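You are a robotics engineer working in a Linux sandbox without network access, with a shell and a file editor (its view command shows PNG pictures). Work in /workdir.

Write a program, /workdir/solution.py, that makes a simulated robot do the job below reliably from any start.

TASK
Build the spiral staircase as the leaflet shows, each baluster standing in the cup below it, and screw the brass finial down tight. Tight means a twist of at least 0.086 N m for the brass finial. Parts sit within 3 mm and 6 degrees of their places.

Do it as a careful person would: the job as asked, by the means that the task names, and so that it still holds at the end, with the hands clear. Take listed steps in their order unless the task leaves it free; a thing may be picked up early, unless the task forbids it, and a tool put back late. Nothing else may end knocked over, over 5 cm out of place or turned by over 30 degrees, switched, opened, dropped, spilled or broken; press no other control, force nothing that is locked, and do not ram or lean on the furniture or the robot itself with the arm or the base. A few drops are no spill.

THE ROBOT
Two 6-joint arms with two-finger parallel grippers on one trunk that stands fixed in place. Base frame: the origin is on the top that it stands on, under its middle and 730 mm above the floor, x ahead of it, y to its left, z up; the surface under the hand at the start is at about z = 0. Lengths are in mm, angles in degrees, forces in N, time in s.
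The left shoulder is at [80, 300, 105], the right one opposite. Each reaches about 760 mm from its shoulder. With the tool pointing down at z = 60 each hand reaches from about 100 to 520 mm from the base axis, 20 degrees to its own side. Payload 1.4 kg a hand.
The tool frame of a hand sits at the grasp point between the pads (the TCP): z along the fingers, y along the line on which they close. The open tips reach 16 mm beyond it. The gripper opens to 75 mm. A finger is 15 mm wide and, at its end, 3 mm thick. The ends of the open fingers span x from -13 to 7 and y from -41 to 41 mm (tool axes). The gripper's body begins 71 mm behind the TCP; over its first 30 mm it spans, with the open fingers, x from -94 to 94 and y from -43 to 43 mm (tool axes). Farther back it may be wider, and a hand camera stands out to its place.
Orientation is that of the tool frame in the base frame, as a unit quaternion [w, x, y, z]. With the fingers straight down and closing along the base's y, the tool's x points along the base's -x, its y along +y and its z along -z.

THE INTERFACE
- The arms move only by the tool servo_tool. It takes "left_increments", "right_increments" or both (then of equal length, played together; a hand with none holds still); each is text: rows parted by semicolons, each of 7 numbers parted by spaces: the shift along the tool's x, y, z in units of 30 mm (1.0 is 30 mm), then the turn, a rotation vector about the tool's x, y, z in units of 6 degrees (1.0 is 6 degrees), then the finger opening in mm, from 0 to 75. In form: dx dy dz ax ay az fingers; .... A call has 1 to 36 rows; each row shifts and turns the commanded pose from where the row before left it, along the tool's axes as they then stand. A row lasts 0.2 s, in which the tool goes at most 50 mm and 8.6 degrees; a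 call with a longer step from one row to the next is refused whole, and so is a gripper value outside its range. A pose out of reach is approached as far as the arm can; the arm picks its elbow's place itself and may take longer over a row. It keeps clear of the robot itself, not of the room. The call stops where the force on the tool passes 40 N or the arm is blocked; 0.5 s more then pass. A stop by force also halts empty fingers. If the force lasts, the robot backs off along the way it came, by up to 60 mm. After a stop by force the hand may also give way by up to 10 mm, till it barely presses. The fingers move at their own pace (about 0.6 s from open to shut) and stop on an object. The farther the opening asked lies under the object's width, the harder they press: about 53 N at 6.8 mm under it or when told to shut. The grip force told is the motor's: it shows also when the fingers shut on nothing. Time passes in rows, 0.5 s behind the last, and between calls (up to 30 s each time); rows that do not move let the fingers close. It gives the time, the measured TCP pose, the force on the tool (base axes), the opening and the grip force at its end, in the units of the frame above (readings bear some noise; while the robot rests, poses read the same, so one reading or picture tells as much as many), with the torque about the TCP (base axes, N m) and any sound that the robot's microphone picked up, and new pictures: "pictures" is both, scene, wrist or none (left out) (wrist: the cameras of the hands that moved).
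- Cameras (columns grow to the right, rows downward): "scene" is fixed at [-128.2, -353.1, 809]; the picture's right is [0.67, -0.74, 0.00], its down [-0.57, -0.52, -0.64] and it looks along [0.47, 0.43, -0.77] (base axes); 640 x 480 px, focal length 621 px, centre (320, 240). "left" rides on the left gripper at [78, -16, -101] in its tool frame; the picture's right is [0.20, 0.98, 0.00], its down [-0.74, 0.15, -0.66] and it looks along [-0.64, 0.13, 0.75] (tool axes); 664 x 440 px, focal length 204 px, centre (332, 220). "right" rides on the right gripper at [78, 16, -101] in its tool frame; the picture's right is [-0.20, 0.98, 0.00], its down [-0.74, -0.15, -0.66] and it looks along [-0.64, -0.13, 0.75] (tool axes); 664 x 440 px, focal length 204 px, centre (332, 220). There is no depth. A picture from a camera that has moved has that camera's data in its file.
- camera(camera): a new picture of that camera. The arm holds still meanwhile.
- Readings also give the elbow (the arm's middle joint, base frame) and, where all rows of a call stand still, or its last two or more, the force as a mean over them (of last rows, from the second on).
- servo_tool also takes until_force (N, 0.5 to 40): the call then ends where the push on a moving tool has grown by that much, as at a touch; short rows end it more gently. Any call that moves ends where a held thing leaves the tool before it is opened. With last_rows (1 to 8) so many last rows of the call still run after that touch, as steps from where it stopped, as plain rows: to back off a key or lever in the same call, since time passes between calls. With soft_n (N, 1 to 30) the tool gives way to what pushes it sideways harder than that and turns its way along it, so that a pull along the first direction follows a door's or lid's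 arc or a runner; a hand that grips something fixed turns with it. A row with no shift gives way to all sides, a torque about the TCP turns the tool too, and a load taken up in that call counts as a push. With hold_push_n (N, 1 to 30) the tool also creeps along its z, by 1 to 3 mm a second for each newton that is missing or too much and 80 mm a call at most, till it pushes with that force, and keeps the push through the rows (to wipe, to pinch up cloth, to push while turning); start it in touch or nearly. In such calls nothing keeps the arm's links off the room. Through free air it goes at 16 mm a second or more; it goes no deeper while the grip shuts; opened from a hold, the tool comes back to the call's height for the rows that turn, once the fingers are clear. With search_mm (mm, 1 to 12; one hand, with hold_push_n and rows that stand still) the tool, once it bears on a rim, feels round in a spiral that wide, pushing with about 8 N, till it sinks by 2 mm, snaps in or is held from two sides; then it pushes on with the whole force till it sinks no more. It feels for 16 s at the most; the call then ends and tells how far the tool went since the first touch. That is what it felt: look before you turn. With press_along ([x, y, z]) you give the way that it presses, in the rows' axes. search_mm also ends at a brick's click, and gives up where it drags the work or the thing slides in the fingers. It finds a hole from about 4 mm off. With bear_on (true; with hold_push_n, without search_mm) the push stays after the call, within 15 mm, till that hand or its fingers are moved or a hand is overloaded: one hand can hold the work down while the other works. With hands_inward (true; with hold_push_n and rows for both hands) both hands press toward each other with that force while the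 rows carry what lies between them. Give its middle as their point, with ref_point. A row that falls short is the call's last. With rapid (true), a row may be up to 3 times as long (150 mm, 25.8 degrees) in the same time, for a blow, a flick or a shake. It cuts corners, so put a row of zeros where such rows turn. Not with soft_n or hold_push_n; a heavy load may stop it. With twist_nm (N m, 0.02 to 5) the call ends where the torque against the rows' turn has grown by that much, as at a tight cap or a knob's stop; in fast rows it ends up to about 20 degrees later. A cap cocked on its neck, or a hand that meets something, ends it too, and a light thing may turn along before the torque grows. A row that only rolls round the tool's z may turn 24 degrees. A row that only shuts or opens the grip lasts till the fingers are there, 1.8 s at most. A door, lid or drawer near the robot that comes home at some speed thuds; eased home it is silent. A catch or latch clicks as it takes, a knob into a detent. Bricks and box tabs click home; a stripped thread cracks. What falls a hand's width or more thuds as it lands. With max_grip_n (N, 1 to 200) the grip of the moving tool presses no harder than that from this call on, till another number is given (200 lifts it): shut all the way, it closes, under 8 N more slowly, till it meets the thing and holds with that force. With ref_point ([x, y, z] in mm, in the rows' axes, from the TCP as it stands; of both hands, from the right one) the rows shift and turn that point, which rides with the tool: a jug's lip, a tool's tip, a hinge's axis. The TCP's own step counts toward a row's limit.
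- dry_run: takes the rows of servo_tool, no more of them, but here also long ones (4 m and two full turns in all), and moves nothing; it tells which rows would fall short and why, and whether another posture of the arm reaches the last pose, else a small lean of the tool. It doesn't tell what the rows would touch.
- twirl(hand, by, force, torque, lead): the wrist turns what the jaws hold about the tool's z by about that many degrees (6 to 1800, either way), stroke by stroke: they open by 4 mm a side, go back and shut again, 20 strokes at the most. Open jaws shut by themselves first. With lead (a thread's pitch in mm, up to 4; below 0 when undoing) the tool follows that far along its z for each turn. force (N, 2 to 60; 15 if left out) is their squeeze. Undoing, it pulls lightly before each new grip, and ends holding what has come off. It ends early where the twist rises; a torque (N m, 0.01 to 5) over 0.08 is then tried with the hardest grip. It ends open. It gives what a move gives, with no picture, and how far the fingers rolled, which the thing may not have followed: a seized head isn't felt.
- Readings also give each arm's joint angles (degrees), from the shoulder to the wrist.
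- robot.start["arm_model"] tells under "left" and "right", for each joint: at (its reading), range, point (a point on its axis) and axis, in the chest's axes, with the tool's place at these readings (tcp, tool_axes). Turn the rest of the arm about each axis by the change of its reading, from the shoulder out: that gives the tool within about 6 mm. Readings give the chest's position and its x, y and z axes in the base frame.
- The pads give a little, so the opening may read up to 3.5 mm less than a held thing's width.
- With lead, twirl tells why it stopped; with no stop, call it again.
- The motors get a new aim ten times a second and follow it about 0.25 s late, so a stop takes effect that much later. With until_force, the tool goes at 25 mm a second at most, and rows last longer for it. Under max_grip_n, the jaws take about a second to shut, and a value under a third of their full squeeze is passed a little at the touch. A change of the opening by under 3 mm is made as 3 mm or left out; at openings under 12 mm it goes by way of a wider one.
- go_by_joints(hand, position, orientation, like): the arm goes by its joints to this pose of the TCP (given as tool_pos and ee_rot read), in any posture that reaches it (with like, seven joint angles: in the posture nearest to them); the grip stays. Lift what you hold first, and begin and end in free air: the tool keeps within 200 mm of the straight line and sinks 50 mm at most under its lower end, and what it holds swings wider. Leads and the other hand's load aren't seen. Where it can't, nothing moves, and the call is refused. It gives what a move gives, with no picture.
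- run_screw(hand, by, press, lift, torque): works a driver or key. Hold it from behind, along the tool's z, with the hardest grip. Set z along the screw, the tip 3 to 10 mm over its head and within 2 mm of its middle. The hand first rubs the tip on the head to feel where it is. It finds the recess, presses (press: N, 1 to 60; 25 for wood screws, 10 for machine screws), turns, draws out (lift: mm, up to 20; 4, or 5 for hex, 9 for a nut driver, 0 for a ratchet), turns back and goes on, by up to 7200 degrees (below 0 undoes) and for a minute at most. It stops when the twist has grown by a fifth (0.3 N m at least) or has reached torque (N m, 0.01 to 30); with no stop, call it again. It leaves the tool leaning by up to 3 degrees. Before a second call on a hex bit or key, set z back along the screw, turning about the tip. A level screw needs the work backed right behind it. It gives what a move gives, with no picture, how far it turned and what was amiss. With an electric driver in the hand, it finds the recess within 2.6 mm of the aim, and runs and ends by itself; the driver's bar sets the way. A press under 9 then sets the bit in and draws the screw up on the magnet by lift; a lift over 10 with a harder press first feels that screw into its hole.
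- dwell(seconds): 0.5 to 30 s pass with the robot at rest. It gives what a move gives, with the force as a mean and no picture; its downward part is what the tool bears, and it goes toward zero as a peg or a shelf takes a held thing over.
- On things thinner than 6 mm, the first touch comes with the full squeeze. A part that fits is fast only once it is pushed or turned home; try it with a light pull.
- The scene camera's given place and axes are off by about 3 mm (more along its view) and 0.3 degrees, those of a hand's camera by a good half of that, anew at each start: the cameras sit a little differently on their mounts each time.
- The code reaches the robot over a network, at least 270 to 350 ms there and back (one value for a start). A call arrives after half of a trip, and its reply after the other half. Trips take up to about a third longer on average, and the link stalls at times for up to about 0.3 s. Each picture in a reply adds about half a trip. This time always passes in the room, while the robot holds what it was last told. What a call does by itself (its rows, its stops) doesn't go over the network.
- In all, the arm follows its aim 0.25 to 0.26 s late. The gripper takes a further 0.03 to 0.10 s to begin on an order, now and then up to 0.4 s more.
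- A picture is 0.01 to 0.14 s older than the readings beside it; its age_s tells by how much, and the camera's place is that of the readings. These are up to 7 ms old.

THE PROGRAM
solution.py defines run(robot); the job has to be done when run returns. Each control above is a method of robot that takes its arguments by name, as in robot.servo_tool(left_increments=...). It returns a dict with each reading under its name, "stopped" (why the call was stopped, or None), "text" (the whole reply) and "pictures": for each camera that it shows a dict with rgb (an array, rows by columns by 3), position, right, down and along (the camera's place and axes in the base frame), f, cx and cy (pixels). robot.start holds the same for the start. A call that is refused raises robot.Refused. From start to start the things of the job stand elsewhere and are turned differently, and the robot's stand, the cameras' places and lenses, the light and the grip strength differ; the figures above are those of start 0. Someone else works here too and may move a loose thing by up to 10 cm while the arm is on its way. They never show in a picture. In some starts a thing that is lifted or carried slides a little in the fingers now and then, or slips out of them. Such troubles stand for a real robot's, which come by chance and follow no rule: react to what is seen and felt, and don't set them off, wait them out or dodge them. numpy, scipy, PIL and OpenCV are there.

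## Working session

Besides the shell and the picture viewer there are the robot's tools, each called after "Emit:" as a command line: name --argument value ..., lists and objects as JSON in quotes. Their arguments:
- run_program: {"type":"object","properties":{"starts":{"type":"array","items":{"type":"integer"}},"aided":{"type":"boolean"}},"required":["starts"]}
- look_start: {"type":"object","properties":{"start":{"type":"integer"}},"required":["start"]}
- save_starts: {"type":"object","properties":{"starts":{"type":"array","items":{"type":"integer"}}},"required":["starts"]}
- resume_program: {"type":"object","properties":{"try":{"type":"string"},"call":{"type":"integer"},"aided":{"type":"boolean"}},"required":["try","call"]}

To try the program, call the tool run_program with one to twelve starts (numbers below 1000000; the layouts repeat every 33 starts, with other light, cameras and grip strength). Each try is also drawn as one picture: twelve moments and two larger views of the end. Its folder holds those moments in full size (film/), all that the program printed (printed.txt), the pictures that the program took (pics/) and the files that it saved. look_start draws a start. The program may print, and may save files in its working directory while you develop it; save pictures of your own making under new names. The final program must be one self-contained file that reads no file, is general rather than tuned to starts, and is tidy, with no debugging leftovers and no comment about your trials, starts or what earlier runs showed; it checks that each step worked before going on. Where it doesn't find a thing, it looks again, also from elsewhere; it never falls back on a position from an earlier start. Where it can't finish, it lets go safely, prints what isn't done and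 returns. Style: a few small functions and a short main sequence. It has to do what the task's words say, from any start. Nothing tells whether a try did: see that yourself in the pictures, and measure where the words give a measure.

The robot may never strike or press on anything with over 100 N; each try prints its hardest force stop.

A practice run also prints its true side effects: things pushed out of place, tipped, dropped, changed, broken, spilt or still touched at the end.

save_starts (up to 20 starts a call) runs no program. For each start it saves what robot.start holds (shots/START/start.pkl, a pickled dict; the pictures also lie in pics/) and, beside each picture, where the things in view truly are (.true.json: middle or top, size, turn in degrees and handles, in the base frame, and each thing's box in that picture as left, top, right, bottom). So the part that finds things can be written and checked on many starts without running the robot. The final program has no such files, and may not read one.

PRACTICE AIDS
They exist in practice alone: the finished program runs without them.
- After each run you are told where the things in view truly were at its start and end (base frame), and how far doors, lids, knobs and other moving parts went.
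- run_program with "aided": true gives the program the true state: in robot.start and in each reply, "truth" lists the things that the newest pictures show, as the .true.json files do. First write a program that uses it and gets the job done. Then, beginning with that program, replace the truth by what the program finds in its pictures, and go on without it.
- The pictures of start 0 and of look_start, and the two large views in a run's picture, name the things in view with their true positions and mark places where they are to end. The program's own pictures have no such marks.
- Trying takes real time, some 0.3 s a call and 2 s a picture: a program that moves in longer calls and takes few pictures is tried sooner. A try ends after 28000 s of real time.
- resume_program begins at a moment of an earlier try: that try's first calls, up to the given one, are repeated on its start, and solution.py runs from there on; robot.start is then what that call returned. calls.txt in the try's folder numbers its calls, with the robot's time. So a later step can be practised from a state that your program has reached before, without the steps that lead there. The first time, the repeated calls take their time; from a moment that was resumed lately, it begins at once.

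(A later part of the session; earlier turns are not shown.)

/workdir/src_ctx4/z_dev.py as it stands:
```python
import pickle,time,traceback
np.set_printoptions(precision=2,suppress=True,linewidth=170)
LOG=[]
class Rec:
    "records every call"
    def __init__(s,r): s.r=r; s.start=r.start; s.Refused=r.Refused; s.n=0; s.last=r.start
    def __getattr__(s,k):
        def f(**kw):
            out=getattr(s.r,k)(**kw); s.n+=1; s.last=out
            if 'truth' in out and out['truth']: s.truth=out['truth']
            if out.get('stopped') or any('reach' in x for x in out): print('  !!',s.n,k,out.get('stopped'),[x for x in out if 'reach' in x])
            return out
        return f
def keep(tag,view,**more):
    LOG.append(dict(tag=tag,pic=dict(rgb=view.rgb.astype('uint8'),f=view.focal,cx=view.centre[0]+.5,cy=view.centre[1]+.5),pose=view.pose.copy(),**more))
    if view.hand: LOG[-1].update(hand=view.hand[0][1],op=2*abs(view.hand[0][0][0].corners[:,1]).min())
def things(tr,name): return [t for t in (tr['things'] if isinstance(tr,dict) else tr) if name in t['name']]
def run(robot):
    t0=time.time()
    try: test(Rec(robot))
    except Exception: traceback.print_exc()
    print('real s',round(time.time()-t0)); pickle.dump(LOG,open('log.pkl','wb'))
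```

```bash
cd /workdir && cat src/h_work.py
```

```text
# ---------------------------------------------------------------- taking and putting down

SQUEEZE = 40.0


def hiders(parts, pose):
    """The solids of those parts that stand near enough to a pose to hide what is there."""
    return [(part.kind.solids, part.pose) for part in parts if norm((part.pose - pose)[:3, 3]) < 130]


def across(view, prior, pose):
    """The pose, put as far from the camera as the prior: one view does not tell how far off a round thing is."""
    ray = unit(pose[:3, 3] - view.eye)
    return shift(*ray * (ray @ (prior - pose)[:3, 3])) @ pose


def in_hand(arm, view, edges):
    """The pose of the held part, by its edges in a view if it shows any."""
    if not edges:
        return arm.pose() @ arm.load.pose
    doubt = [2.5, 1.5, 2.5, 1.5, 0.4 if arm.load.kind is FINIAL else 2.5, 1.5]
    hand = fuse([(view, 0, (place(arm.grasp, edges[0]), *edges[1:]))], [arm.pose()], [doubt])[0]
    return across(view, arm.pose() @ arm.grasp, hand @ arm.grasp) if arm.load.kind.round else hand @ arm.grasp


def trace_load(arm, view, others):
    """Fits the held part's outline, also where it has slid or turned in the fingers. A hidden one gives no edges."""
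    def best(motions):
        guesses = [arm.pose() @ motion @ arm.load.pose for motion in motions]
        fits = [trace(view, kind.solids, guess, [2, 2, 2, 3, 3, 3], 8, others) for guess in guesses]
        return max(fits, key=lambda fit: fit[1])

    kind, axis = arm.load.kind, arm.load.pose[:3, 2]
    slides = [shift(*by * axis) for by in (-5, 5)]
    turns = [turn(*by * round_) for round_ in (axis, np.eye(3)[1]) for by in (-30, -20, -10, 10, 20, 30)]
    found = best([np.eye(4)])
    for motions, gain in ((slides, 0.06), (turns, 0.12)):
        if found[2] and found[1] < kind.share and (moved := best(motions))[1] > max(found[1] + gain, kind.share):
            found = moved
            pose = across(view, arm.pose() @ arm.load.pose, moved[0]) if kind.round else moved[0]
            arm.load.pose = arm.grasp = inv(arm.pose()) @ pose
            arm.rehold()
    return found


def sink(arm, by):
    """Corrects how far off the held part is, where it shows higher by so much than a touch tells."""
    ray = unit((arm.load.pose - arm.mount)[:3, 3])
    slope = arm.pose()[2, :3] @ ray
    arm.load.pose = arm.grasp = shift(*-ray * by * slope / max(slope ** 2, 0.15)) @ arm.load.pose


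def refit(room, arm, part, close=False):
    """Corrects a loose part's pose by a look from the hand, only a little from close by. Tells whether it is there."""
    view, others = arm.look(), hiders(without(room.parts, part), part.pose)
    turn_doubt = [0.3, 0.3, 1] if close and room.over_base(part) else [2, 2, 3]
    doubt = [3, 3, 0.2, 0.3, 0.3, 3] if part.lying() else [3, 3, 1.5, *turn_doubt]
    fits = [trace(view, part.kind.at_rest, guess, doubt, 5 if close else 13, others)
            for guess in either_way(part.kind, part.pose)]
    scores = [share + 0.12 * stripes(view, pose) for pose, share, _ in fits]
    pose, share, _ = fits[-1] if scores[-1] > scores[0] + (0.2 if close else 0.07) else fits[0]
    if (close and room.over_base(part)) or (part.kind.round and not part.lying()):
        pose = across(view, part.pose, pose)
    there = share > (0.46 if part.kind.round else 0.63)
    part.pose = pose if there else part.pose
    return there


def approach(room, arm, part, grip):
    """Brings the open fingers round a part, looking at it on the way."""
    arm.grip(grip.opening)
    axis = part.pose[:3, 2]
    far = room.comfort(arm, [backed(part.pose @ grip.pose, distance) for distance in (60, 80)]).min() > 10
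    room.travel(arm, arm.solve(backed(part.pose @ grip.pose, 80 if far else STANDOFF)))
    part.lost = True  # unless all goes well from here on
    if not refit(room, arm, part):
        raise Trouble(f"the {part.kind.name} is not where it was")
    for distance in (STANDOFF, 10, 0)[not far:]:
        if axis @ part.pose[:3, 2] < 0:
            part.lost = False
            raise Trouble(f"the {part.kind.name} lies the other way round")
        arm.reach(backed(part.pose @ grip.pose, distance), max(distance / 4, 2))
        if distance:
            refit(room, arm, part, True)
    if arm.lag() > 6 and not part.lying():
        back_off(arm)
        raise Trouble(f"the fingers do not get round the {part.kind.name}")


def take(room, arm, part, grip, threaded=False):
    """Picks a part up and measures how it lies in the fingers."""
    room.failures[grip] += 1
    approach(room, arm, part, grip)
    goal = arm.goal()
    if part.lying():  # fingertips on the table tell how deep it lies between them
        arm.tremble(arm.line(shift(z=-4 - arm.tips(goal)) @ goal, 2))
        goal = shift(z=arm.tips(arm.pose()) + part.kind.rests[1][2, 3] - part.middle()[2]) @ goal
    arm.grasp = shift(*(inv(arm.pose()) @ goal)[:3, 3] * [1, 0, 1]) @ inv(grip.held.pose)
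    arm.grip(0, SQUEEZE)
    room.loose.remove(part)
    arm.load, arm.hold, arm.threaded, arm.mishaps = Part(part.kind, arm.grasp), grip.held, threaded, 0
    arm.tremble(arm.line(shift(z=LOW if threaded else LIFT / 2) @ arm.goal(), 2.5))
    if not threaded:
        arm.settle(arm.line(shift(z=LIFT / 2) @ arm.goal()))
    view, expected = arm.look(), arm.pose() @ arm.load.pose
    _, share, edges = trace_load(arm, view, hiders(room.parts, expected))
    if edges and share < part.kind.share - 0.08:
        arm.mishaps += 1
        raise Trouble(f"the {part.kind.name} lies askew in the fingers")
    arm.load.pose = arm.grasp = inv(arm.pose()) @ in_hand(arm, view, edges)
    if part.lying():
        sink(arm, (arm.pose() @ arm.load.pose - expected)[2, 3])
    room.failures[grip] -= 1


def back_off(arm):
    """Draws the hand back and up, as far as the joints allow."""
    path = arm.solve(between(arm.goal(), backed(arm.goal(), STANDOFF)))
    arm.settle(path[slack(path) > -6])


def let_go(room, arm):
    """Opens the fingers and backs off. The part is among the loose ones again, and lost until it has been seen."""
    part, arm.load, arm.threaded = Part(arm.load.kind, arm.pose() @ arm.load.pose, lost=True), None, False
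    room.loose.append(part)
    arm.grip(arm.hold.opening)
    back_off(arm)
    return part


def put_down(room, arm, pose):
    """Lays the held part on the table."""
    goal = pose @ inv(arm.load.pose)
    goal[2, 3] -= place(pose, arm.load.kind.corners)[:, 2].min()
    room.travel(arm, arm.solve(shift(z=45) @ goal))
    arm.reach(shift(z=10) @ goal)
    arm.tremble(arm.line(shift(z=-1) @ goal, 2))
    part = let_go(room, arm)
    part.topple()
    part.lost = not refit(room, arm, part)


def restage(room, arm, part, grip, pose):
    """Moves a part to where the left hand can do better with it."""
    room.restaged += part.side() == 1
    take(room, arm, part, grip)
    put_down(room, arm, pose)


def set_aside(room, arm):
    """Lays the held part on a free place of the table."""
    for room.margin in MARGINS[:-1]:
        _, _, pose = Plan(room, arm.load.kind, room.parts).best_place(arm, [arm.hold], [0], room.parts)
        if pose is not None:
            return put_down(room, arm, pose)
    raise Trouble(f"there is no place for the {arm.load.kind.name}")


# ---------------------------------------------------------------- bringing a part to its seat

def outlines(room, part, below):
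    """Corrects a part's pose by a look from the left hand.

    Gives the view, the part's edges, and the pose and the edges of a part below it."""
    left, hold = room.left, room.left.hold
    view, near = left.look(), hiders(without(without(room.parts, below), part), part.pose)
    behind = [*near, (below.kind.solids, below.pose)]
    if left.load:
        pose, share, edges = trace_load(left, view, behind)
    else:
        pose, share, edges = trace(view, part.kind.solids, part.pose, [2] * 6, 8, behind)
    if left.hold is not hold:
        raise Trouble(f"the {part.kind.name} has turned in the fingers")
    mark, mark_share, mark_edges = trace(view, below.kind.seated, below.pose, [2, 2, 1, 0.1, 0.1, 2], 10,
                                         [*near, (part.kind.solids, pose)])
    part.lost = share < 0.3 and bool(edges or not left.load)
    if part.lost:
        raise Trouble(f"the {part.kind.name} is not where it should be")
    part.pose = in_hand(left, view, edges) if left.load else pose
    return view, edges, *((mark, mark_edges) if mark_share > 0.3 else (below.pose, None))


def sight_entry(room, part):
    """Looks at a part near the pole's tip and corrects its pose. Gives its seat as it shows from there."""
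    (seat, entry), tip = room.next_seat(part.kind), room.base @ shift(z=POLE)
    rod = Kind("pole", 0, [post((0, 0, 0), 2.8, -min(110, entry), 0, BRASS)], [(0, 0, 0, 3)])
    mark = room.built[-1] if part.kind is FINIAL else Part(rod, tip)
    view, _, found, edges = outlines(room, part, mark)
    if edges is None or len(edges[0]) < 20:
        return sight(room, part, False)
    return shift(*(across(view, tip, found @ inv(mark.pose) @ tip) - tip)[:3, 3]) @ seat


def sight(room, part, threaded):
    """Looks at a part near its seat and corrects its pose and the base's. Gives the seat as it shows from there."""
    (seat, entry), below = room.next_seat(part.kind), room.built[-1 if len(room.built) > 2 else 0]
    view, edges, mark, mark_edges = outlines(room, part, below)
    tiles = tile_edges(view, mark @ inv(below.pose) @ room.base)
    off, height, angle = standing(mark @ inv(below.pose) @ seat, part.pose)
    threaded = threaded or (off < 6 and height < entry - 1)
    if not threaded and mark_edges is None:
        raise Trouble("the base is not where it should be")
    sightings = [(view, index, found) for index, found in enumerate((tiles, mark_edges, edges)[:2 + threaded]) if found]
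    if sightings:
        poses = [room.base, below.pose, seat @ shift(z=height) @ turn(z=angle)]
        doubts = [[2, 2, 1, 0.3, 0.3, 2], [0.1, 0.1, 0.1, 0.2, 0.2, 0.1 if below.kind is BASE else 2],
                  [0.3, 0.3, 3, 2, 2, 3]]
        base, mark, pose = fuse(sightings, poses, doubts, stacked=3)
        part.pose, seat = pose if threaded else part.pose, mark @ inv(below.pose) @ seat
        room.move_base(levelled(base))
    return seat


def sight_load(room, at_entry=False):
    """Looks how the held part lies in the left hand. Gives its seat, and how it stands to that."""
    left = room.left
    part = Part(left.load.kind, left.pose() @ left.load.pose)
    seat = sight_entry(room, part) if at_entry else sight(room, part, left.threaded)
    left.load.pose = inv(left.pose()) @ part.pose
    return seat, standing(seat, part.pose)


def over(arm, seat, height, angle):
    """The tool pose that holds the load at some height and turn over its seat."""
    return seat @ shift(z=height) @ turn(z=angle) @ inv(arm.load.pose)


def touch_down(room, plan, angle):
    """Stands the newel post on the tiles beside its socket. Level with them, it shows how far off it is."""
    left, seat, hover = room.left, sight_load(room)[0], plan.entry + HOVER
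    spots = [seat @ shift(*polar(17, angle + by, 0)) for by in (60, 90, 120, -60, -90, -120)]
    spot = max((spot for spot in spots if abs((inv(room.base) @ spot)[:2, 3]).max() < 68),
               key=lambda spot: room.comfort(left, over(left, spot, 0, angle)))
    left.reach(over(left, spot, hover, angle))
    free = left.lag()
    for depth in (5, 9, 13, 17):
        left.tremble(left.line(over(left, spot, -depth, angle), 2))
        if left.lag() > free + 4:
            _, (_, height, _) = sight_load(room)
            sink(left, np.clip(height, -8, 8))
            break
    left.settle(left.line(over(left, spot, hover, angle)))
    left.reach(over(left, room.next_seat(NEWEL)[0], hover, angle))


def carries_pole(room, aside):
    """Tells by small moves to both sides whether the held part is on the pole, and not just before or behind it."""
    left, goal, offsets = room.left, room.left.goal(), []
    for by in (4, -4):
        left.settle(left.line(shift(*by * aside) @ goal))
        seat, _ = sight_load(room, True)
        offsets.append(aside @ (left.pose() @ left.load.pose - seat)[:3, 3])
    left.settle(left.line(goal))
    return offsets[0] - offsets[1] < 3.5


def comes_off(arm, height):
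    """Lifts the held part by so much, unless a light pull tells that it is fast."""
    goal = arm.goal()
    arm.tremble(arm.line(shift(z=10) @ goal, 2))
    free = arm.lag() > -6
    arm.settle(arm.line(shift(z=height * free) @ goal))
    return free


def thread(room, plan, angle):
    """Sets the held part over the pole's tip or into its socket, trying nearer and farther if it does not go on."""
    left, depth, on_pole = room.left, max(plan.entry - 11, plan.kind.proud - 3), plan.kind is not NEWEL
    hover, slim = over(left, plan.seat, plan.entry + HOVER, angle), plan.kind in (SLEEVE, FINIAL)
    room.travel(left, left.solve(shift(z=18 * (room.comfort(left, shift(z=18) @ hover) > 3)) @ hover))
    left.trim()
    left.reach(hover)
    if not on_pole:
        touch_down(room, plan, angle)
    away = unit((plan.seat - left.pose() @ left.mount)[:3, 3] * [1, 1, 0])
    for farther in (1, 3, -1, 5, -3, 7, -5) if slim else (0, 2, -2, 3.5, -3.5, 0):
        for look in range(3):
            seat = shift(*farther * away) @ sight_load(room, on_pole)[0]
            if look and standing(seat, left.pose() @ left.load.pose)[0] < 1:
                break
            left.reach(over(left, seat, plan.entry + 5, angle), 1.2)
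        left.tremble(left.line(over(left, seat, depth, angle), 1))
        _, (off, height, _) = sight_load(room, on_pole)
        is_on = -4 < height < depth + 5 and (carries_pole(room, place(turn(z=90), away)) if slim else off < 6)
        if is_on or not comes_off(left, plan.entry + 8 - depth):
            left.threaded, left.mishaps = True, 0
            return depth
    raise Trouble(f"the {plan.kind.name} does not go on")


def lower(room, seat, way):
    """Carries the held part along the pole through (height, turn) steps.

    A bore that drags bends the arm upward and then jams, so the part leans against that, and anew wherever it binds."""
    left, done, outward = room.left, 0, turn(z=bearing(seat[:3, 3] - room.left.root))
    offset = (inv(seat) @ left.pose() @ left.load.pose)[:2, 3]
    steps = [step for start, end in zip(way, way[1:])
             for step in np.linspace(start, end, int(max(abs(end - start) / [4, 3])) + 2)[1:]]

    def poses(stretch, lean):
        return [about(place(seat, (0, 0, height + 8)), turn(*place(outward, (*lean, 0)) * min(height / 25, 1)))
                @ over(left, seat @ shift(*offset * min(height / max(way[0, 0], 25), 1)), height, angle)
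                for height, angle in stretch]

    leans = [(0, 0.7), (0, 1.6), (1.2, 1.2), (-1.2, 1.2), (0, 2.5), (2, 0.5), (-2, 0.5), (0, -0.5)]
    for tries, lean in enumerate(leans):
        if tries:
            left.tremble(left.line(poses([steps[done]], lean)[0], 4))
        while done < len(steps):
            left.follow(shaken(left.rows(poses((steps + steps[-1:] * 3)[done:done + 4], lean))))
            if left.lag() > 8:
                break
            done += 4
        else:
            return left.settle()
        done = int(np.clip(done + 2 - left.lag() // 4, 0, len(steps) - 1))
    left.tremble(left.line(poses([steps[done]], (0, 0))[0], 4))
    raise Trouble(f"the {left.load.kind.name} sticks on the pole")


def set_home(room, angle):
    """Sets the held part down from just over its seat. At a turn of zero, the baluster's foot feels for its cup."""
    left, kind = room.left, room.left.load.kind
    most = 0.7 if left.hold.pose[1, 2] > 0.5 else 8  # seen from behind, the turn shows smaller than it is
    for _ in range(3):
        seat, (_, _, now) = sight_load(room)
        by = np.clip(wrap(angle - now), -8, most)
        turned = standing(seat, left.goal() @ left.load.pose)[2] + by
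        if kind.round or abs(by) < 2.5:
            break
        left.settle(left.line(over(left, seat, LOW, turned)))
    feel = 0 if angle or kind.round else 1.2
    ahead, behind = (over(left, seat, kind.proud - 2.5, turned + aside) for aside in (feel, -feel))
    left.tremble(left.rows([*between(left.goal(), ahead, 1), *between(ahead, behind, 0.5)]))


def accept(room, part, seat):
    """Counts a part as built if its bore and, on a tread or the landing, the baluster's foot are in their places."""
    kind, first = part.kind, len(room.built) == 2
    sag = np.eye(4) if kind.round else about((0, 0, RISE / 2), turn(-1, 0.3) if first else turn(-0.3, 1.9))
    (off, height, angle), tilt = standing(seat, part.pose), (inv(seat @ sag) @ part.pose)[2]
    in_cup = tilt[2] > 0.996 if kind.round else abs(angle) < 3.9 and REACH * tilt[0] + height / 2 < 1.8
    if off < (5.5 if kind.round else 3) and -3.5 < height < kind.proud + 3.5 and in_cup:
        room.loose.remove(part)
        room.built.append(Part(kind, room.next_seat(kind)[0] @ sag))
        room.restaged = 0
    return part not in room.loose


def install(room, plan):
    """Brings the held part from anywhere down to its seat, or as near to it as this grip allows."""
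    left, begun = room.left, room.left.threaded
    if begun and left.mishaps:
        sight_load(room)
    cost, way = plan.way_on()
    if begun:
        way = np.vstack([standing(plan.seat, left.pose() @ left.load.pose)[1:], *([way] if cost < np.inf else [])])
    elif cost == np.inf or left.mishaps > (3 if plan.kind in (NEWEL, SLEEVE) else 1):
        return set_aside(room, left)
    else:
        way = np.minimum(way, [thread(room, plan, way[0, 1]), np.inf])
    if plan.kind not in (NEWEL, FINIAL):
        lower(room, room.next_seat(plan.kind)[0], np.vstack([way, (LOW, way[-1, 1])]))
    if plan.kind not in (NEWEL, FINIAL) or begun:
        set_home(room, way[-1, 1])
    part = let_go(room, left)
    accept(room, part, sight(room, part, True))


def advance(room, kind):
    """Takes the next step toward having a part of this kind in its place. One that lies on the base comes first."""
    for arm in room.arms:
        arm.rehold()
    if room.right.load:
        set_aside(room, room.right)
    room.park(room.right)
    parts = [part for part in room.loose if part.kind is kind]
    begun = [part for part in parts if room.over_base(part)][:1]
    if room.missing(kind) and not room.left.load and not (parts and room.failures[kind] > 2):
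        room.failures[kind] += 1
        return search(room, kind, room.base[:3, 3])
    if begun and kind.round and accept(room, begun[0], room.next_seat(kind)[0]):
        return
    for room.margin in MARGINS if room.left.mishaps and not room.left.load else MARGINS[:-1]:
        plan = Plan(room, kind, [part for part in room.parts if part not in begun])
        if room.left.load:
            if plan.way_on()[0] < np.inf or (room.margin <= 1 and not room.left.threaded and plan.possible()):
                return install(room, plan)
        elif pick := plan.best_pick(begun or parts):
            return take(room, room.left, *pick, plan.threaded(pick[0].pose))
        elif (room.margin <= MARGINS[min(room.restaged, 3)] and plan.possible()
              and not (begun and plan.threaded(begun[0].pose))):
            room.park(room.left)
            if move := plan.best_restaging(begun or parts):
                return restage(room, *move)
    if not room.left.load:
        parts[room.dice.integers(len(parts))].lost = True
        raise Trouble(f"neither hand can get at the next {kind.name}")
    install(room, plan)


# ---------------------------------------------------------------- screwing the finial down

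TWIST = 0.15  # N m at which a stroke ends
WRENCH = tool((0, 0, 13), 0, 56) @ shift(z=-7)  # the tool's pose in the frame of the finial's seat


def orbit(room):
    """The tool poses of the longest clockwise stroke round the finial that is clear."""
    left, centre = room.left, room.built[-1].pose[:3, 3]
    poses = shift(*centre) @ joint_turns(2, bearing(centre - left.root) + np.arange(57, -58, -6)) @ WRENCH
    clear = room.comfort(left, [poses, backed(poses, STANDOFF)], opening=34, parts=room.built[:-1]).min(0) > MARGINS[0]
    poses = max((poses[run][clear[run]] for run in np.split(np.arange(len(poses)), np.flatnonzero(~clear))), key=len)
    if len(poses) < 6:
        raise Trouble("there is no room to turn the finial")
    return poses


def find_axis(room):
    """Looks at the finial from both ends of the stroke. Gives the gap that is left under it."""
    left, poses, (sleeve, finial), sightings = room.left, backed(orbit(room), STANDOFF), room.built[-2:], []
    left.hold = FINIAL.grips[0]
    left.grip(34)
    room.travel(left, left.solve(poses[-1]))
    for path in (poses[-1:], poses[::-1]):
        left.settle(left.rows(path))
        view = left.look()
        for index, part in enumerate((finial, sleeve)):
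            pose = part.pose @ shift(z=3 * (part is finial))
            others = hiders(without(room.built, part), pose)
            _, share, edges = trace(view, part.kind.solids, pose, [4, 4, 3, 0.1, 0.1, 1], 12, others)
            if share > 0.3:
                sightings.append((view, index, edges))
    if sum(index == 0 for _, index, _ in sightings) < 2:
        raise Trouble("the finial is not where it should be")
    top, below = fuse(sightings, [finial.pose @ shift(z=3), sleeve.pose], [[5, 5, 3, 0.1, 0.1, 1]] * 2,
                      [0.5, 0.5, 0.5, 0.1, 0.1, 0.1])
    room.move_base(shift(*(top - finial.pose)[:2, 3]) @ room.base)
    return (top - below)[2, 3] - SLEEVE.height


def stroke(arm, poses):
    """Grips the finial, turns it through the poses and lets go. Tells whether the twist has ended the turn."""
    arm.grip(0, 45)
    if not arm.holding():
        raise Trouble("the fingers have missed the finial")
    path = np.array(arm.rows(shift(z=-1) @ poses))
    try:
        arm.follow((path[1:] + 0.8 * FRICTION * np.clip(np.diff(path, axis=0) / 0.3, -1, 1))[:7], twist_nm=TWIST)
    except Trouble:
        if "torque" not in (arm.reply["stopped"] or ""):
            raise
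        arm.droop, droop = np.zeros(6), arm.droop
        arm.grip(34)
        arm.anchor()
        arm.droop = droop
        return True
    arm.follow(shaken([*path[7:], path[-1], path[-1]]))
    arm.grip(34)
    return False


def tighten(room):
    """Screws the finial down until two strokes in a row end at the twist, with no gap left under it."""
    left, stops = room.left, 0
    for _ in range(16):
        gap = find_axis(room)
        if stops >= 2 and gap < 2.5:
            return
        poses, stops = orbit(room), 0
        left.reach(poses[0])
        for _ in range(5):
            stops = stops + 1 if stroke(left, poses) else 0
            here = np.argmin(norm(left.solve(poses) - left.aim, axis=1))
            left.settle(left.rows(poses[here::-1]))
            if stops >= 2:
                break
        back_off(left)
    raise Trouble("the finial does not get tight")


def untwist(room):
    """Turns the landing, and by their balusters the treads, back against the way in which the finial drags them."""
    left, landing, others = room.left, room.built[-3], without(room.built, room.built[-3])
    costs = access(room, left, LANDING, landing.pose @ joint_turns(2, [-5, 5]), LANDING.grips, others, 0).sum(0)
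    if costs.min() == np.inf:
        raise Trouble("the landing is out of reach")
    grip = LANDING.grips[costs.argmin()]
    approach(room, left, landing, grip)
    left.grip(0, 15)
    left.tremble(left.line(about(room.base[:3, 3], turn(z=8)) @ left.goal(), 1.5))
    left.grip(grip.opening)
    back_off(left)
    refit(room, left, landing, True)


def inspect(room):
    """Looks from all round whether the parts stand in their places. Gives by how much the landing is turned."""
    views, turned = look_round(room, place(room.base, (0, 0, 70)), 5), 0
    for part in room.built[1:-2]:
        pose, share = verify(views, part.kind, part.pose, hiders(without(room.built, part), part.pose))
        off, height, turned = standing(part.pose, pose)
        astray = max(off, abs(height)) > 5 or (abs(turned) > 9 and not part.kind.round)
        if share and (share < part.kind.share or astray):
            raise Trouble(f"a {part.kind.name} does not show in its place")
    return turned


def finish(room):
    """Tightens the finial, and sees that this has not dragged the steps round."""
    tighten(room)
    if inspect(room) < -3.5:
        untwist(room)
        tighten(room)
```

```bash
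cd /workdir && cat src/i_main.py src/z_dev.py
```

```text
# ---------------------------------------------------------------- the job

def steady(room, arm):
    """After trouble: lets go of what has slipped or will not move on the pole, or else backs off."""
    arm.reply, arm.mishaps = room.robot.dwell(seconds=0.5), arm.mishaps + 1
    if arm.load and (not arm.holding() or (arm.threaded and arm.mishaps > 3)):
        arm.aim = arm.reading()
        let_go(room, arm)
    elif arm.load and not arm.threaded and arm.goal()[2, 3] < 320:
        arm.settle(arm.line(shift(z=25) @ arm.goal()))
    elif not arm.load and arm.opening == 0:
        arm.grip(40)
        back_off(arm)


def find_lost(room):
    """Looks for whatever is not where it was."""
    if room.built[0].lost and not room.left.threaded:
        relocate(room)
        room.built[0].lost = False
    for part in [part for part in room.loose if part.lost]:
        room.loose.remove(part)
        search(room, part.kind, part.middle())


def attempt(room, step, *arguments):
    """Does a step. Tells whether that went without trouble, and tidies up if not."""
    try:
        find_lost(room)
        room.shunned, room.margin = [], MARGINS[0]
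        step(room, *arguments)
        return True
    except Trouble as trouble:
        print(f"Trouble: {trouble}.")
    room.built[0].lost = True
    for arm in room.arms:
        with suppress(Trouble):
            steady(room, arm)
    return False


def build(room):
    """Puts the parts in place in their order, and tightens the finial."""
    for number, kind in enumerate(ORDER, 1):
        for _ in range(18):
            if len(room.built) <= number:
                attempt(room, advance, kind)
        if len(room.built) <= number:
            raise Trouble(f"part {number}, a {kind.name}, and those after it are not in place")
    if not any(attempt(room, finish) for _ in range(5)):
        raise Trouble("the finial is not tight, or a part is out of its place")


def run(robot):
    room = Room(robot)
    try:
        survey(room)
        build(room)
        print("The staircase is built and the finial is tight.")
    except Trouble as trouble:
        print(f"Not done: {trouble}.")
    for arm in room.arms:
        with suppress(Trouble):
            if arm.load:
                (let_go if arm.threaded else set_aside)(room, arm)
            room.park(arm)


# ======== development only
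import pickle,time,traceback,base64,builtins
np.set_printoptions(precision=1,suppress=True,linewidth=200)
LOG=[]; TXT=open('log.txt','w'); KINDS=dict(tread=TREAD,landing=LANDING,sleeve=SLEEVE,newel=NEWEL,finial=FINIAL,base=BASE); NAME={v:k for k,v in KINDS.items()}
class Rec:
    def __init__(s,r): s.r=r; s.start=r.start; s.Refused=r.Refused; s.n=0; s.last=r.start; s.truth=[]
    def __getattr__(s,k):
        def f(**kw):
            out=getattr(s.r,k)(**kw); s.n+=1; s.last=out if 'time_s' in out else s.last
            if out.get('truth'): t=out['truth']; s.truth=[x for x in (t['things'] if isinstance(t,dict) else t) if any(w in x['name'] for w in KINDS)]
            odd={x:out[x] for x in out if not x.startswith(('left_','right_','chest','time','text','stopped','pictures','truth','arm_model','taken','stops so','left j','right j')) or 'reach' in x}
            if out.get('stopped') or odd: say('  !!',k,str(out.get('stopped'))[:90],str(odd)[:150])
            return out
        return f
def say(*a): builtins.print('%4d %5.0f'%(REC.n,REC.last.get('time_s',0)),*a,file=TXT,flush=True)
def print(*a): say(*a); OUT.append(' '.join(map(str,a)))
OUT=[]
def gname(g):
    h=g.held; return '~'*(h is not g)+'%s%.0f/%.0f'%('h' if h.width==17.7 else 'e' if h.width==28.4 else 'b' if h.cost else '',bearing(h.pose[:3,1])-90,np.degrees(np.arctan2(-h.pose[2,0],-h.pose[2,2])))
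def brief(x):
    if isinstance(x,Part): return '%s@%s'%(NAME[x.kind],x.pose[:3,3].round())
    if isinstance(x,Grip): return gname(x)
    if isinstance(x,(Arm,Kind)): return x.name
    if isinstance(x,np.ndarray): return str(x[:3,3]) if x.shape==(4,4) else str(x) if x.size<7 else '..'
    if isinstance(x,(tuple,list)): return '('+' '.join(map(brief,x))+')' if len(x)<5 else '..'
    if isinstance(x,(float,np.floating)): return '%.1f'%x
    return '' if isinstance(x,(Room,Plan,View)) else str(x)
def spy(name,before=True,after=None):
    f=globals()[name]
    def g(*a,**k):
        if before: say(name,*map(brief,a))
        r=f(*a,**k)
        if after: after(r,*a)
        return r
    globals()[name]=g
_look=Arm.look
def look(arm):
    v=_look(arm); v.n=(REC.n,arm.name); LOG.append(dict(tag='view',n=v.n,pose=v.pose,hand=v.hand[0][1],op=v.opening,q=v.joints,truth=REC.truth)); return v
Arm.look=look
_settle=Arm.settle
def settle(arm,*a,**k):
    _settle(arm,*a,**k); LOG.append(dict(tag='rest',n=REC.n,arm=arm.name,aim=arm.aim,sent=arm.sent,q=arm.reading(),lag=(arm.pose()-arm.goal())[:3,3],load=bool(arm.load)))
Arm.settle=settle
_follow=Arm.follow; LAGS=[]
def follow(arm,path,**k):
    _follow(arm,path,**k)
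    if len(path)<=5 and len(path)>1: LAGS.append('%.0f'%(arm.pose()-arm.goal())[2,3])
Arm.follow=follow
spy('lower',False,lambda r,room,seat,way:(say('   lags',*LAGS,'way',way[[0,-1]].round().tolist()),LAGS.clear()))
SHARES=[]
def traced(r,view,solids,pose,doubt,reach=0,others=()):
    if hasattr(view,'n'):
        k=next((n for n,x in KINDS.items() if x.solids is solids or x.at_rest is solids or x.seated is solids),'rod'); SHARES.append('%s%s%.2f'%(view.n[1][0].upper(),k[0],r[1]))
        LOG.append(dict(tag='trace',n=view.n,kind=k,prior=pose,fit=r[0],share=r[1],vpose=view.pose,hand=view.hand[0][1],op=view.opening,len=-solids[0].corners[:,2].min()))
spy('trace',False,traced)
def shares(): s=' '.join(SHARES[-4:]); SHARES.clear(); return s
def lag(arm): return 'lag%s'%(arm.pose()-arm.goal())[:3,3]
def inhand(arm): d=arm.hold.pose@arm.load.pose; return 'hand%s%s w%.1f'%(d[:3,3],rotation(d),arm.width())
def true(kind,near):
    T=[t for t in REC.truth if NAME[kind] in t['name']]
    if not T: return ''
    t=min(T,key=lambda t:norm(np.array(t['centre'])-near)); return 'T%s y%d t%d'%(np.array(t['centre']).astype(int),t['yaw'],t['tilt'])
CEN={TREAD:(29.5,6.4,36.5),LANDING:(29.5,21,36.5),SLEEVE:(0,0,28),NEWEL:(0,0,34),FINIAL:(0,0,17),BASE:(0,0,95)}
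def versus(kind,pose): c=place(pose,CEN[kind]); return '%s %s y%.0f %s'%(NAME[kind],c,bearing(pose[:3,0]),true(kind,c))
for _n in ('put_down','restage','thread','lower','set_home','set_aside','touch_down','search','relocate','tighten','steady','study'): spy(_n)
spy('take',True,lambda r,room,arm,*a:say('   took',inhand(arm),shares()))
spy('refit',False,lambda r,room,arm,part,*a:say('   refit',r,versus(part.kind,part.pose),lag(arm),shares()))
spy('sight_load',False,lambda r,room,*a:say('   sight',(inv(r[0])@room.left.pose()@room.left.load.pose)[:3,3],'a%.1f'%r[1][2],inhand(room.left),lag(room.left),shares(),'base',room.base[:2,3],true(BASE,0)))
spy('accept',False,lambda r,room,part,seat:say('   accept',part not in room.loose,(inv(seat)@part.pose)[:3,3],rotation(inv(seat)@part.pose),versus(part.kind,part.pose),shares()))
spy('carries_pole',False,lambda r,*a:say('   carries',r))
spy('comes_off',False,lambda r,arm,*a:r or say('   FAST'))
spy('find_axis',False,lambda r,room:say('   axis gap %.1f'%r,versus(FINIAL,room.built[-1].pose),true(BASE,0),shares()))
spy('stroke',False,lambda r,arm,poses,*a:say('   stroke',len(poses),r,lag(arm)))
spy('find_parts',False,lambda r,room,*a:say('   found; missing',[k.name for k in set(ORDER) if room.missing(k)>0]))
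def surveyed(r,room):
    say('walls',np.array([*(w[0][3] for w in room.walls),room.walls[1][1][3]]),'base',room.base[:3,3],'%.0f'%bearing(room.base[:3,0]))
    for a in room.arms: say(a.name,a.bias,a.stand[:3,3],rotation(a.stand))
    REC.truth=list({tuple(t['centre']):t for e in LOG if e['tag']=='view' for t in e['truth']}.values())
    for p in room.parts: say('   ',versus(p.kind,p.pose))
spy('survey',False,surveyed)
def freeze(room):
    part=lambda p:p and (NAME[p.kind],p.pose.copy(),p.lost)
    arms=[{**{k:v for k,v in a.__dict__.items() if k not in('robot','reply','load','hold')},'load':part(a.load),'hold':a.load and (a.load.kind.grips.index(a.hold) if a.hold in a.load.kind.grips else (a.hold.pose,a.hold.width,a.hold.cost))} for a in room.arms]
    return pickle.dumps(dict(arms=arms,loose=[part(p) for p in room.loose],built=[part(p) for p in room.built],walls=room.walls,n=REC.n))
def thaw(robot,blob):
    S=pickle.loads(blob); part=lambda p:p and Part(KINDS[p[0]],p[1],p[2]); room=Room.__new__(Room); room.robot=robot; room.dice=np.random.default_rng(0); room.failures=Counter(); room.shunned=[]; room.margin=3; room.restaged=0; arms=[]
    for d in S['arms']:
        a=Arm.__new__(Arm); a.mishaps=0; a.threaded=False; a.__dict__.update(d); a.robot=robot; a.reply=robot.start; a.load=part(d['load']); a.grasp=d.get('grasp',a.load and a.load.pose); a.hold=a.load and (Grip(*d['hold']) if isinstance(d['hold'],tuple) else a.load.kind.grips[d['hold']]); arms.append(a)
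    room.left,room.right=room.arms=tuple(arms); room.loose=[part(p) for p in S['loose']]; room.built=[part(p) for p in S['built']]; room.walls=S['walls']; robot.n=S['n']; return room
_attempt=attempt
class Enough(Exception): pass
LIMIT=99; TROUBLES=99
def attempt(room,step,*a):
    LOG.append(dict(tag='state',n=REC.n,blob=freeze(room))); say('STEP',len(room.built),*map(brief,a),'cpu %.0f mem %d'%(time.process_time(),__import__('resource').getrusage(0).ru_maxrss/1e3)); ROOM[:]=[room]
    if len(room.built)>LIMIT or sum(o.startswith('Trouble') for o in OUT)>=TROUBLES: raise Enough
    return _attempt(room,step,*a)
_run=run; ROOM=[]; STATE=None
def run(robot):
    global REC
    t0=time.time(); REC=Rec(robot)
    try:
        if STATE: build(thaw(REC,base64.b64decode(STATE)))
        else: _run(REC)
    except Enough: pass
    except Exception: say(traceback.format_exc()); OUT.append(traceback.format_exc()[-150:])
    builtins.print('built',len(ROOM[0].built)-1 if ROOM else None,'real',round(time.time()-t0),'troubles',sum(o.startswith('Trouble') for o in OUT),OUT[-1:]); pickle.dump(LOG,open('log.pkl','wb'))
def stack(tag):
    T=sorted([t for t in REC.truth if t['centre'][2]>45],key=lambda t:t['centre'][2]); b=[t for t in T if 'base' in t['name']]
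    if b: say('   STACK',tag,b[0]['centre'][:2],b[0]['yaw'],*('%s%d:%d/%d'%(t['name'].split()[-1][0],t['centre'][2],wrap(t['yaw']-b[0]['yaw']+75-30*round((t['centre'][2]-50)/17)) if 'stair' in t['name'] else t['yaw'],t['tilt']) for t in T if t is not b[0]))
for _n in ('find_axis','untwist','inspect'): spy(_n,False,lambda r,*a,_n=_n:stack(_n+' '+brief(r)))
```

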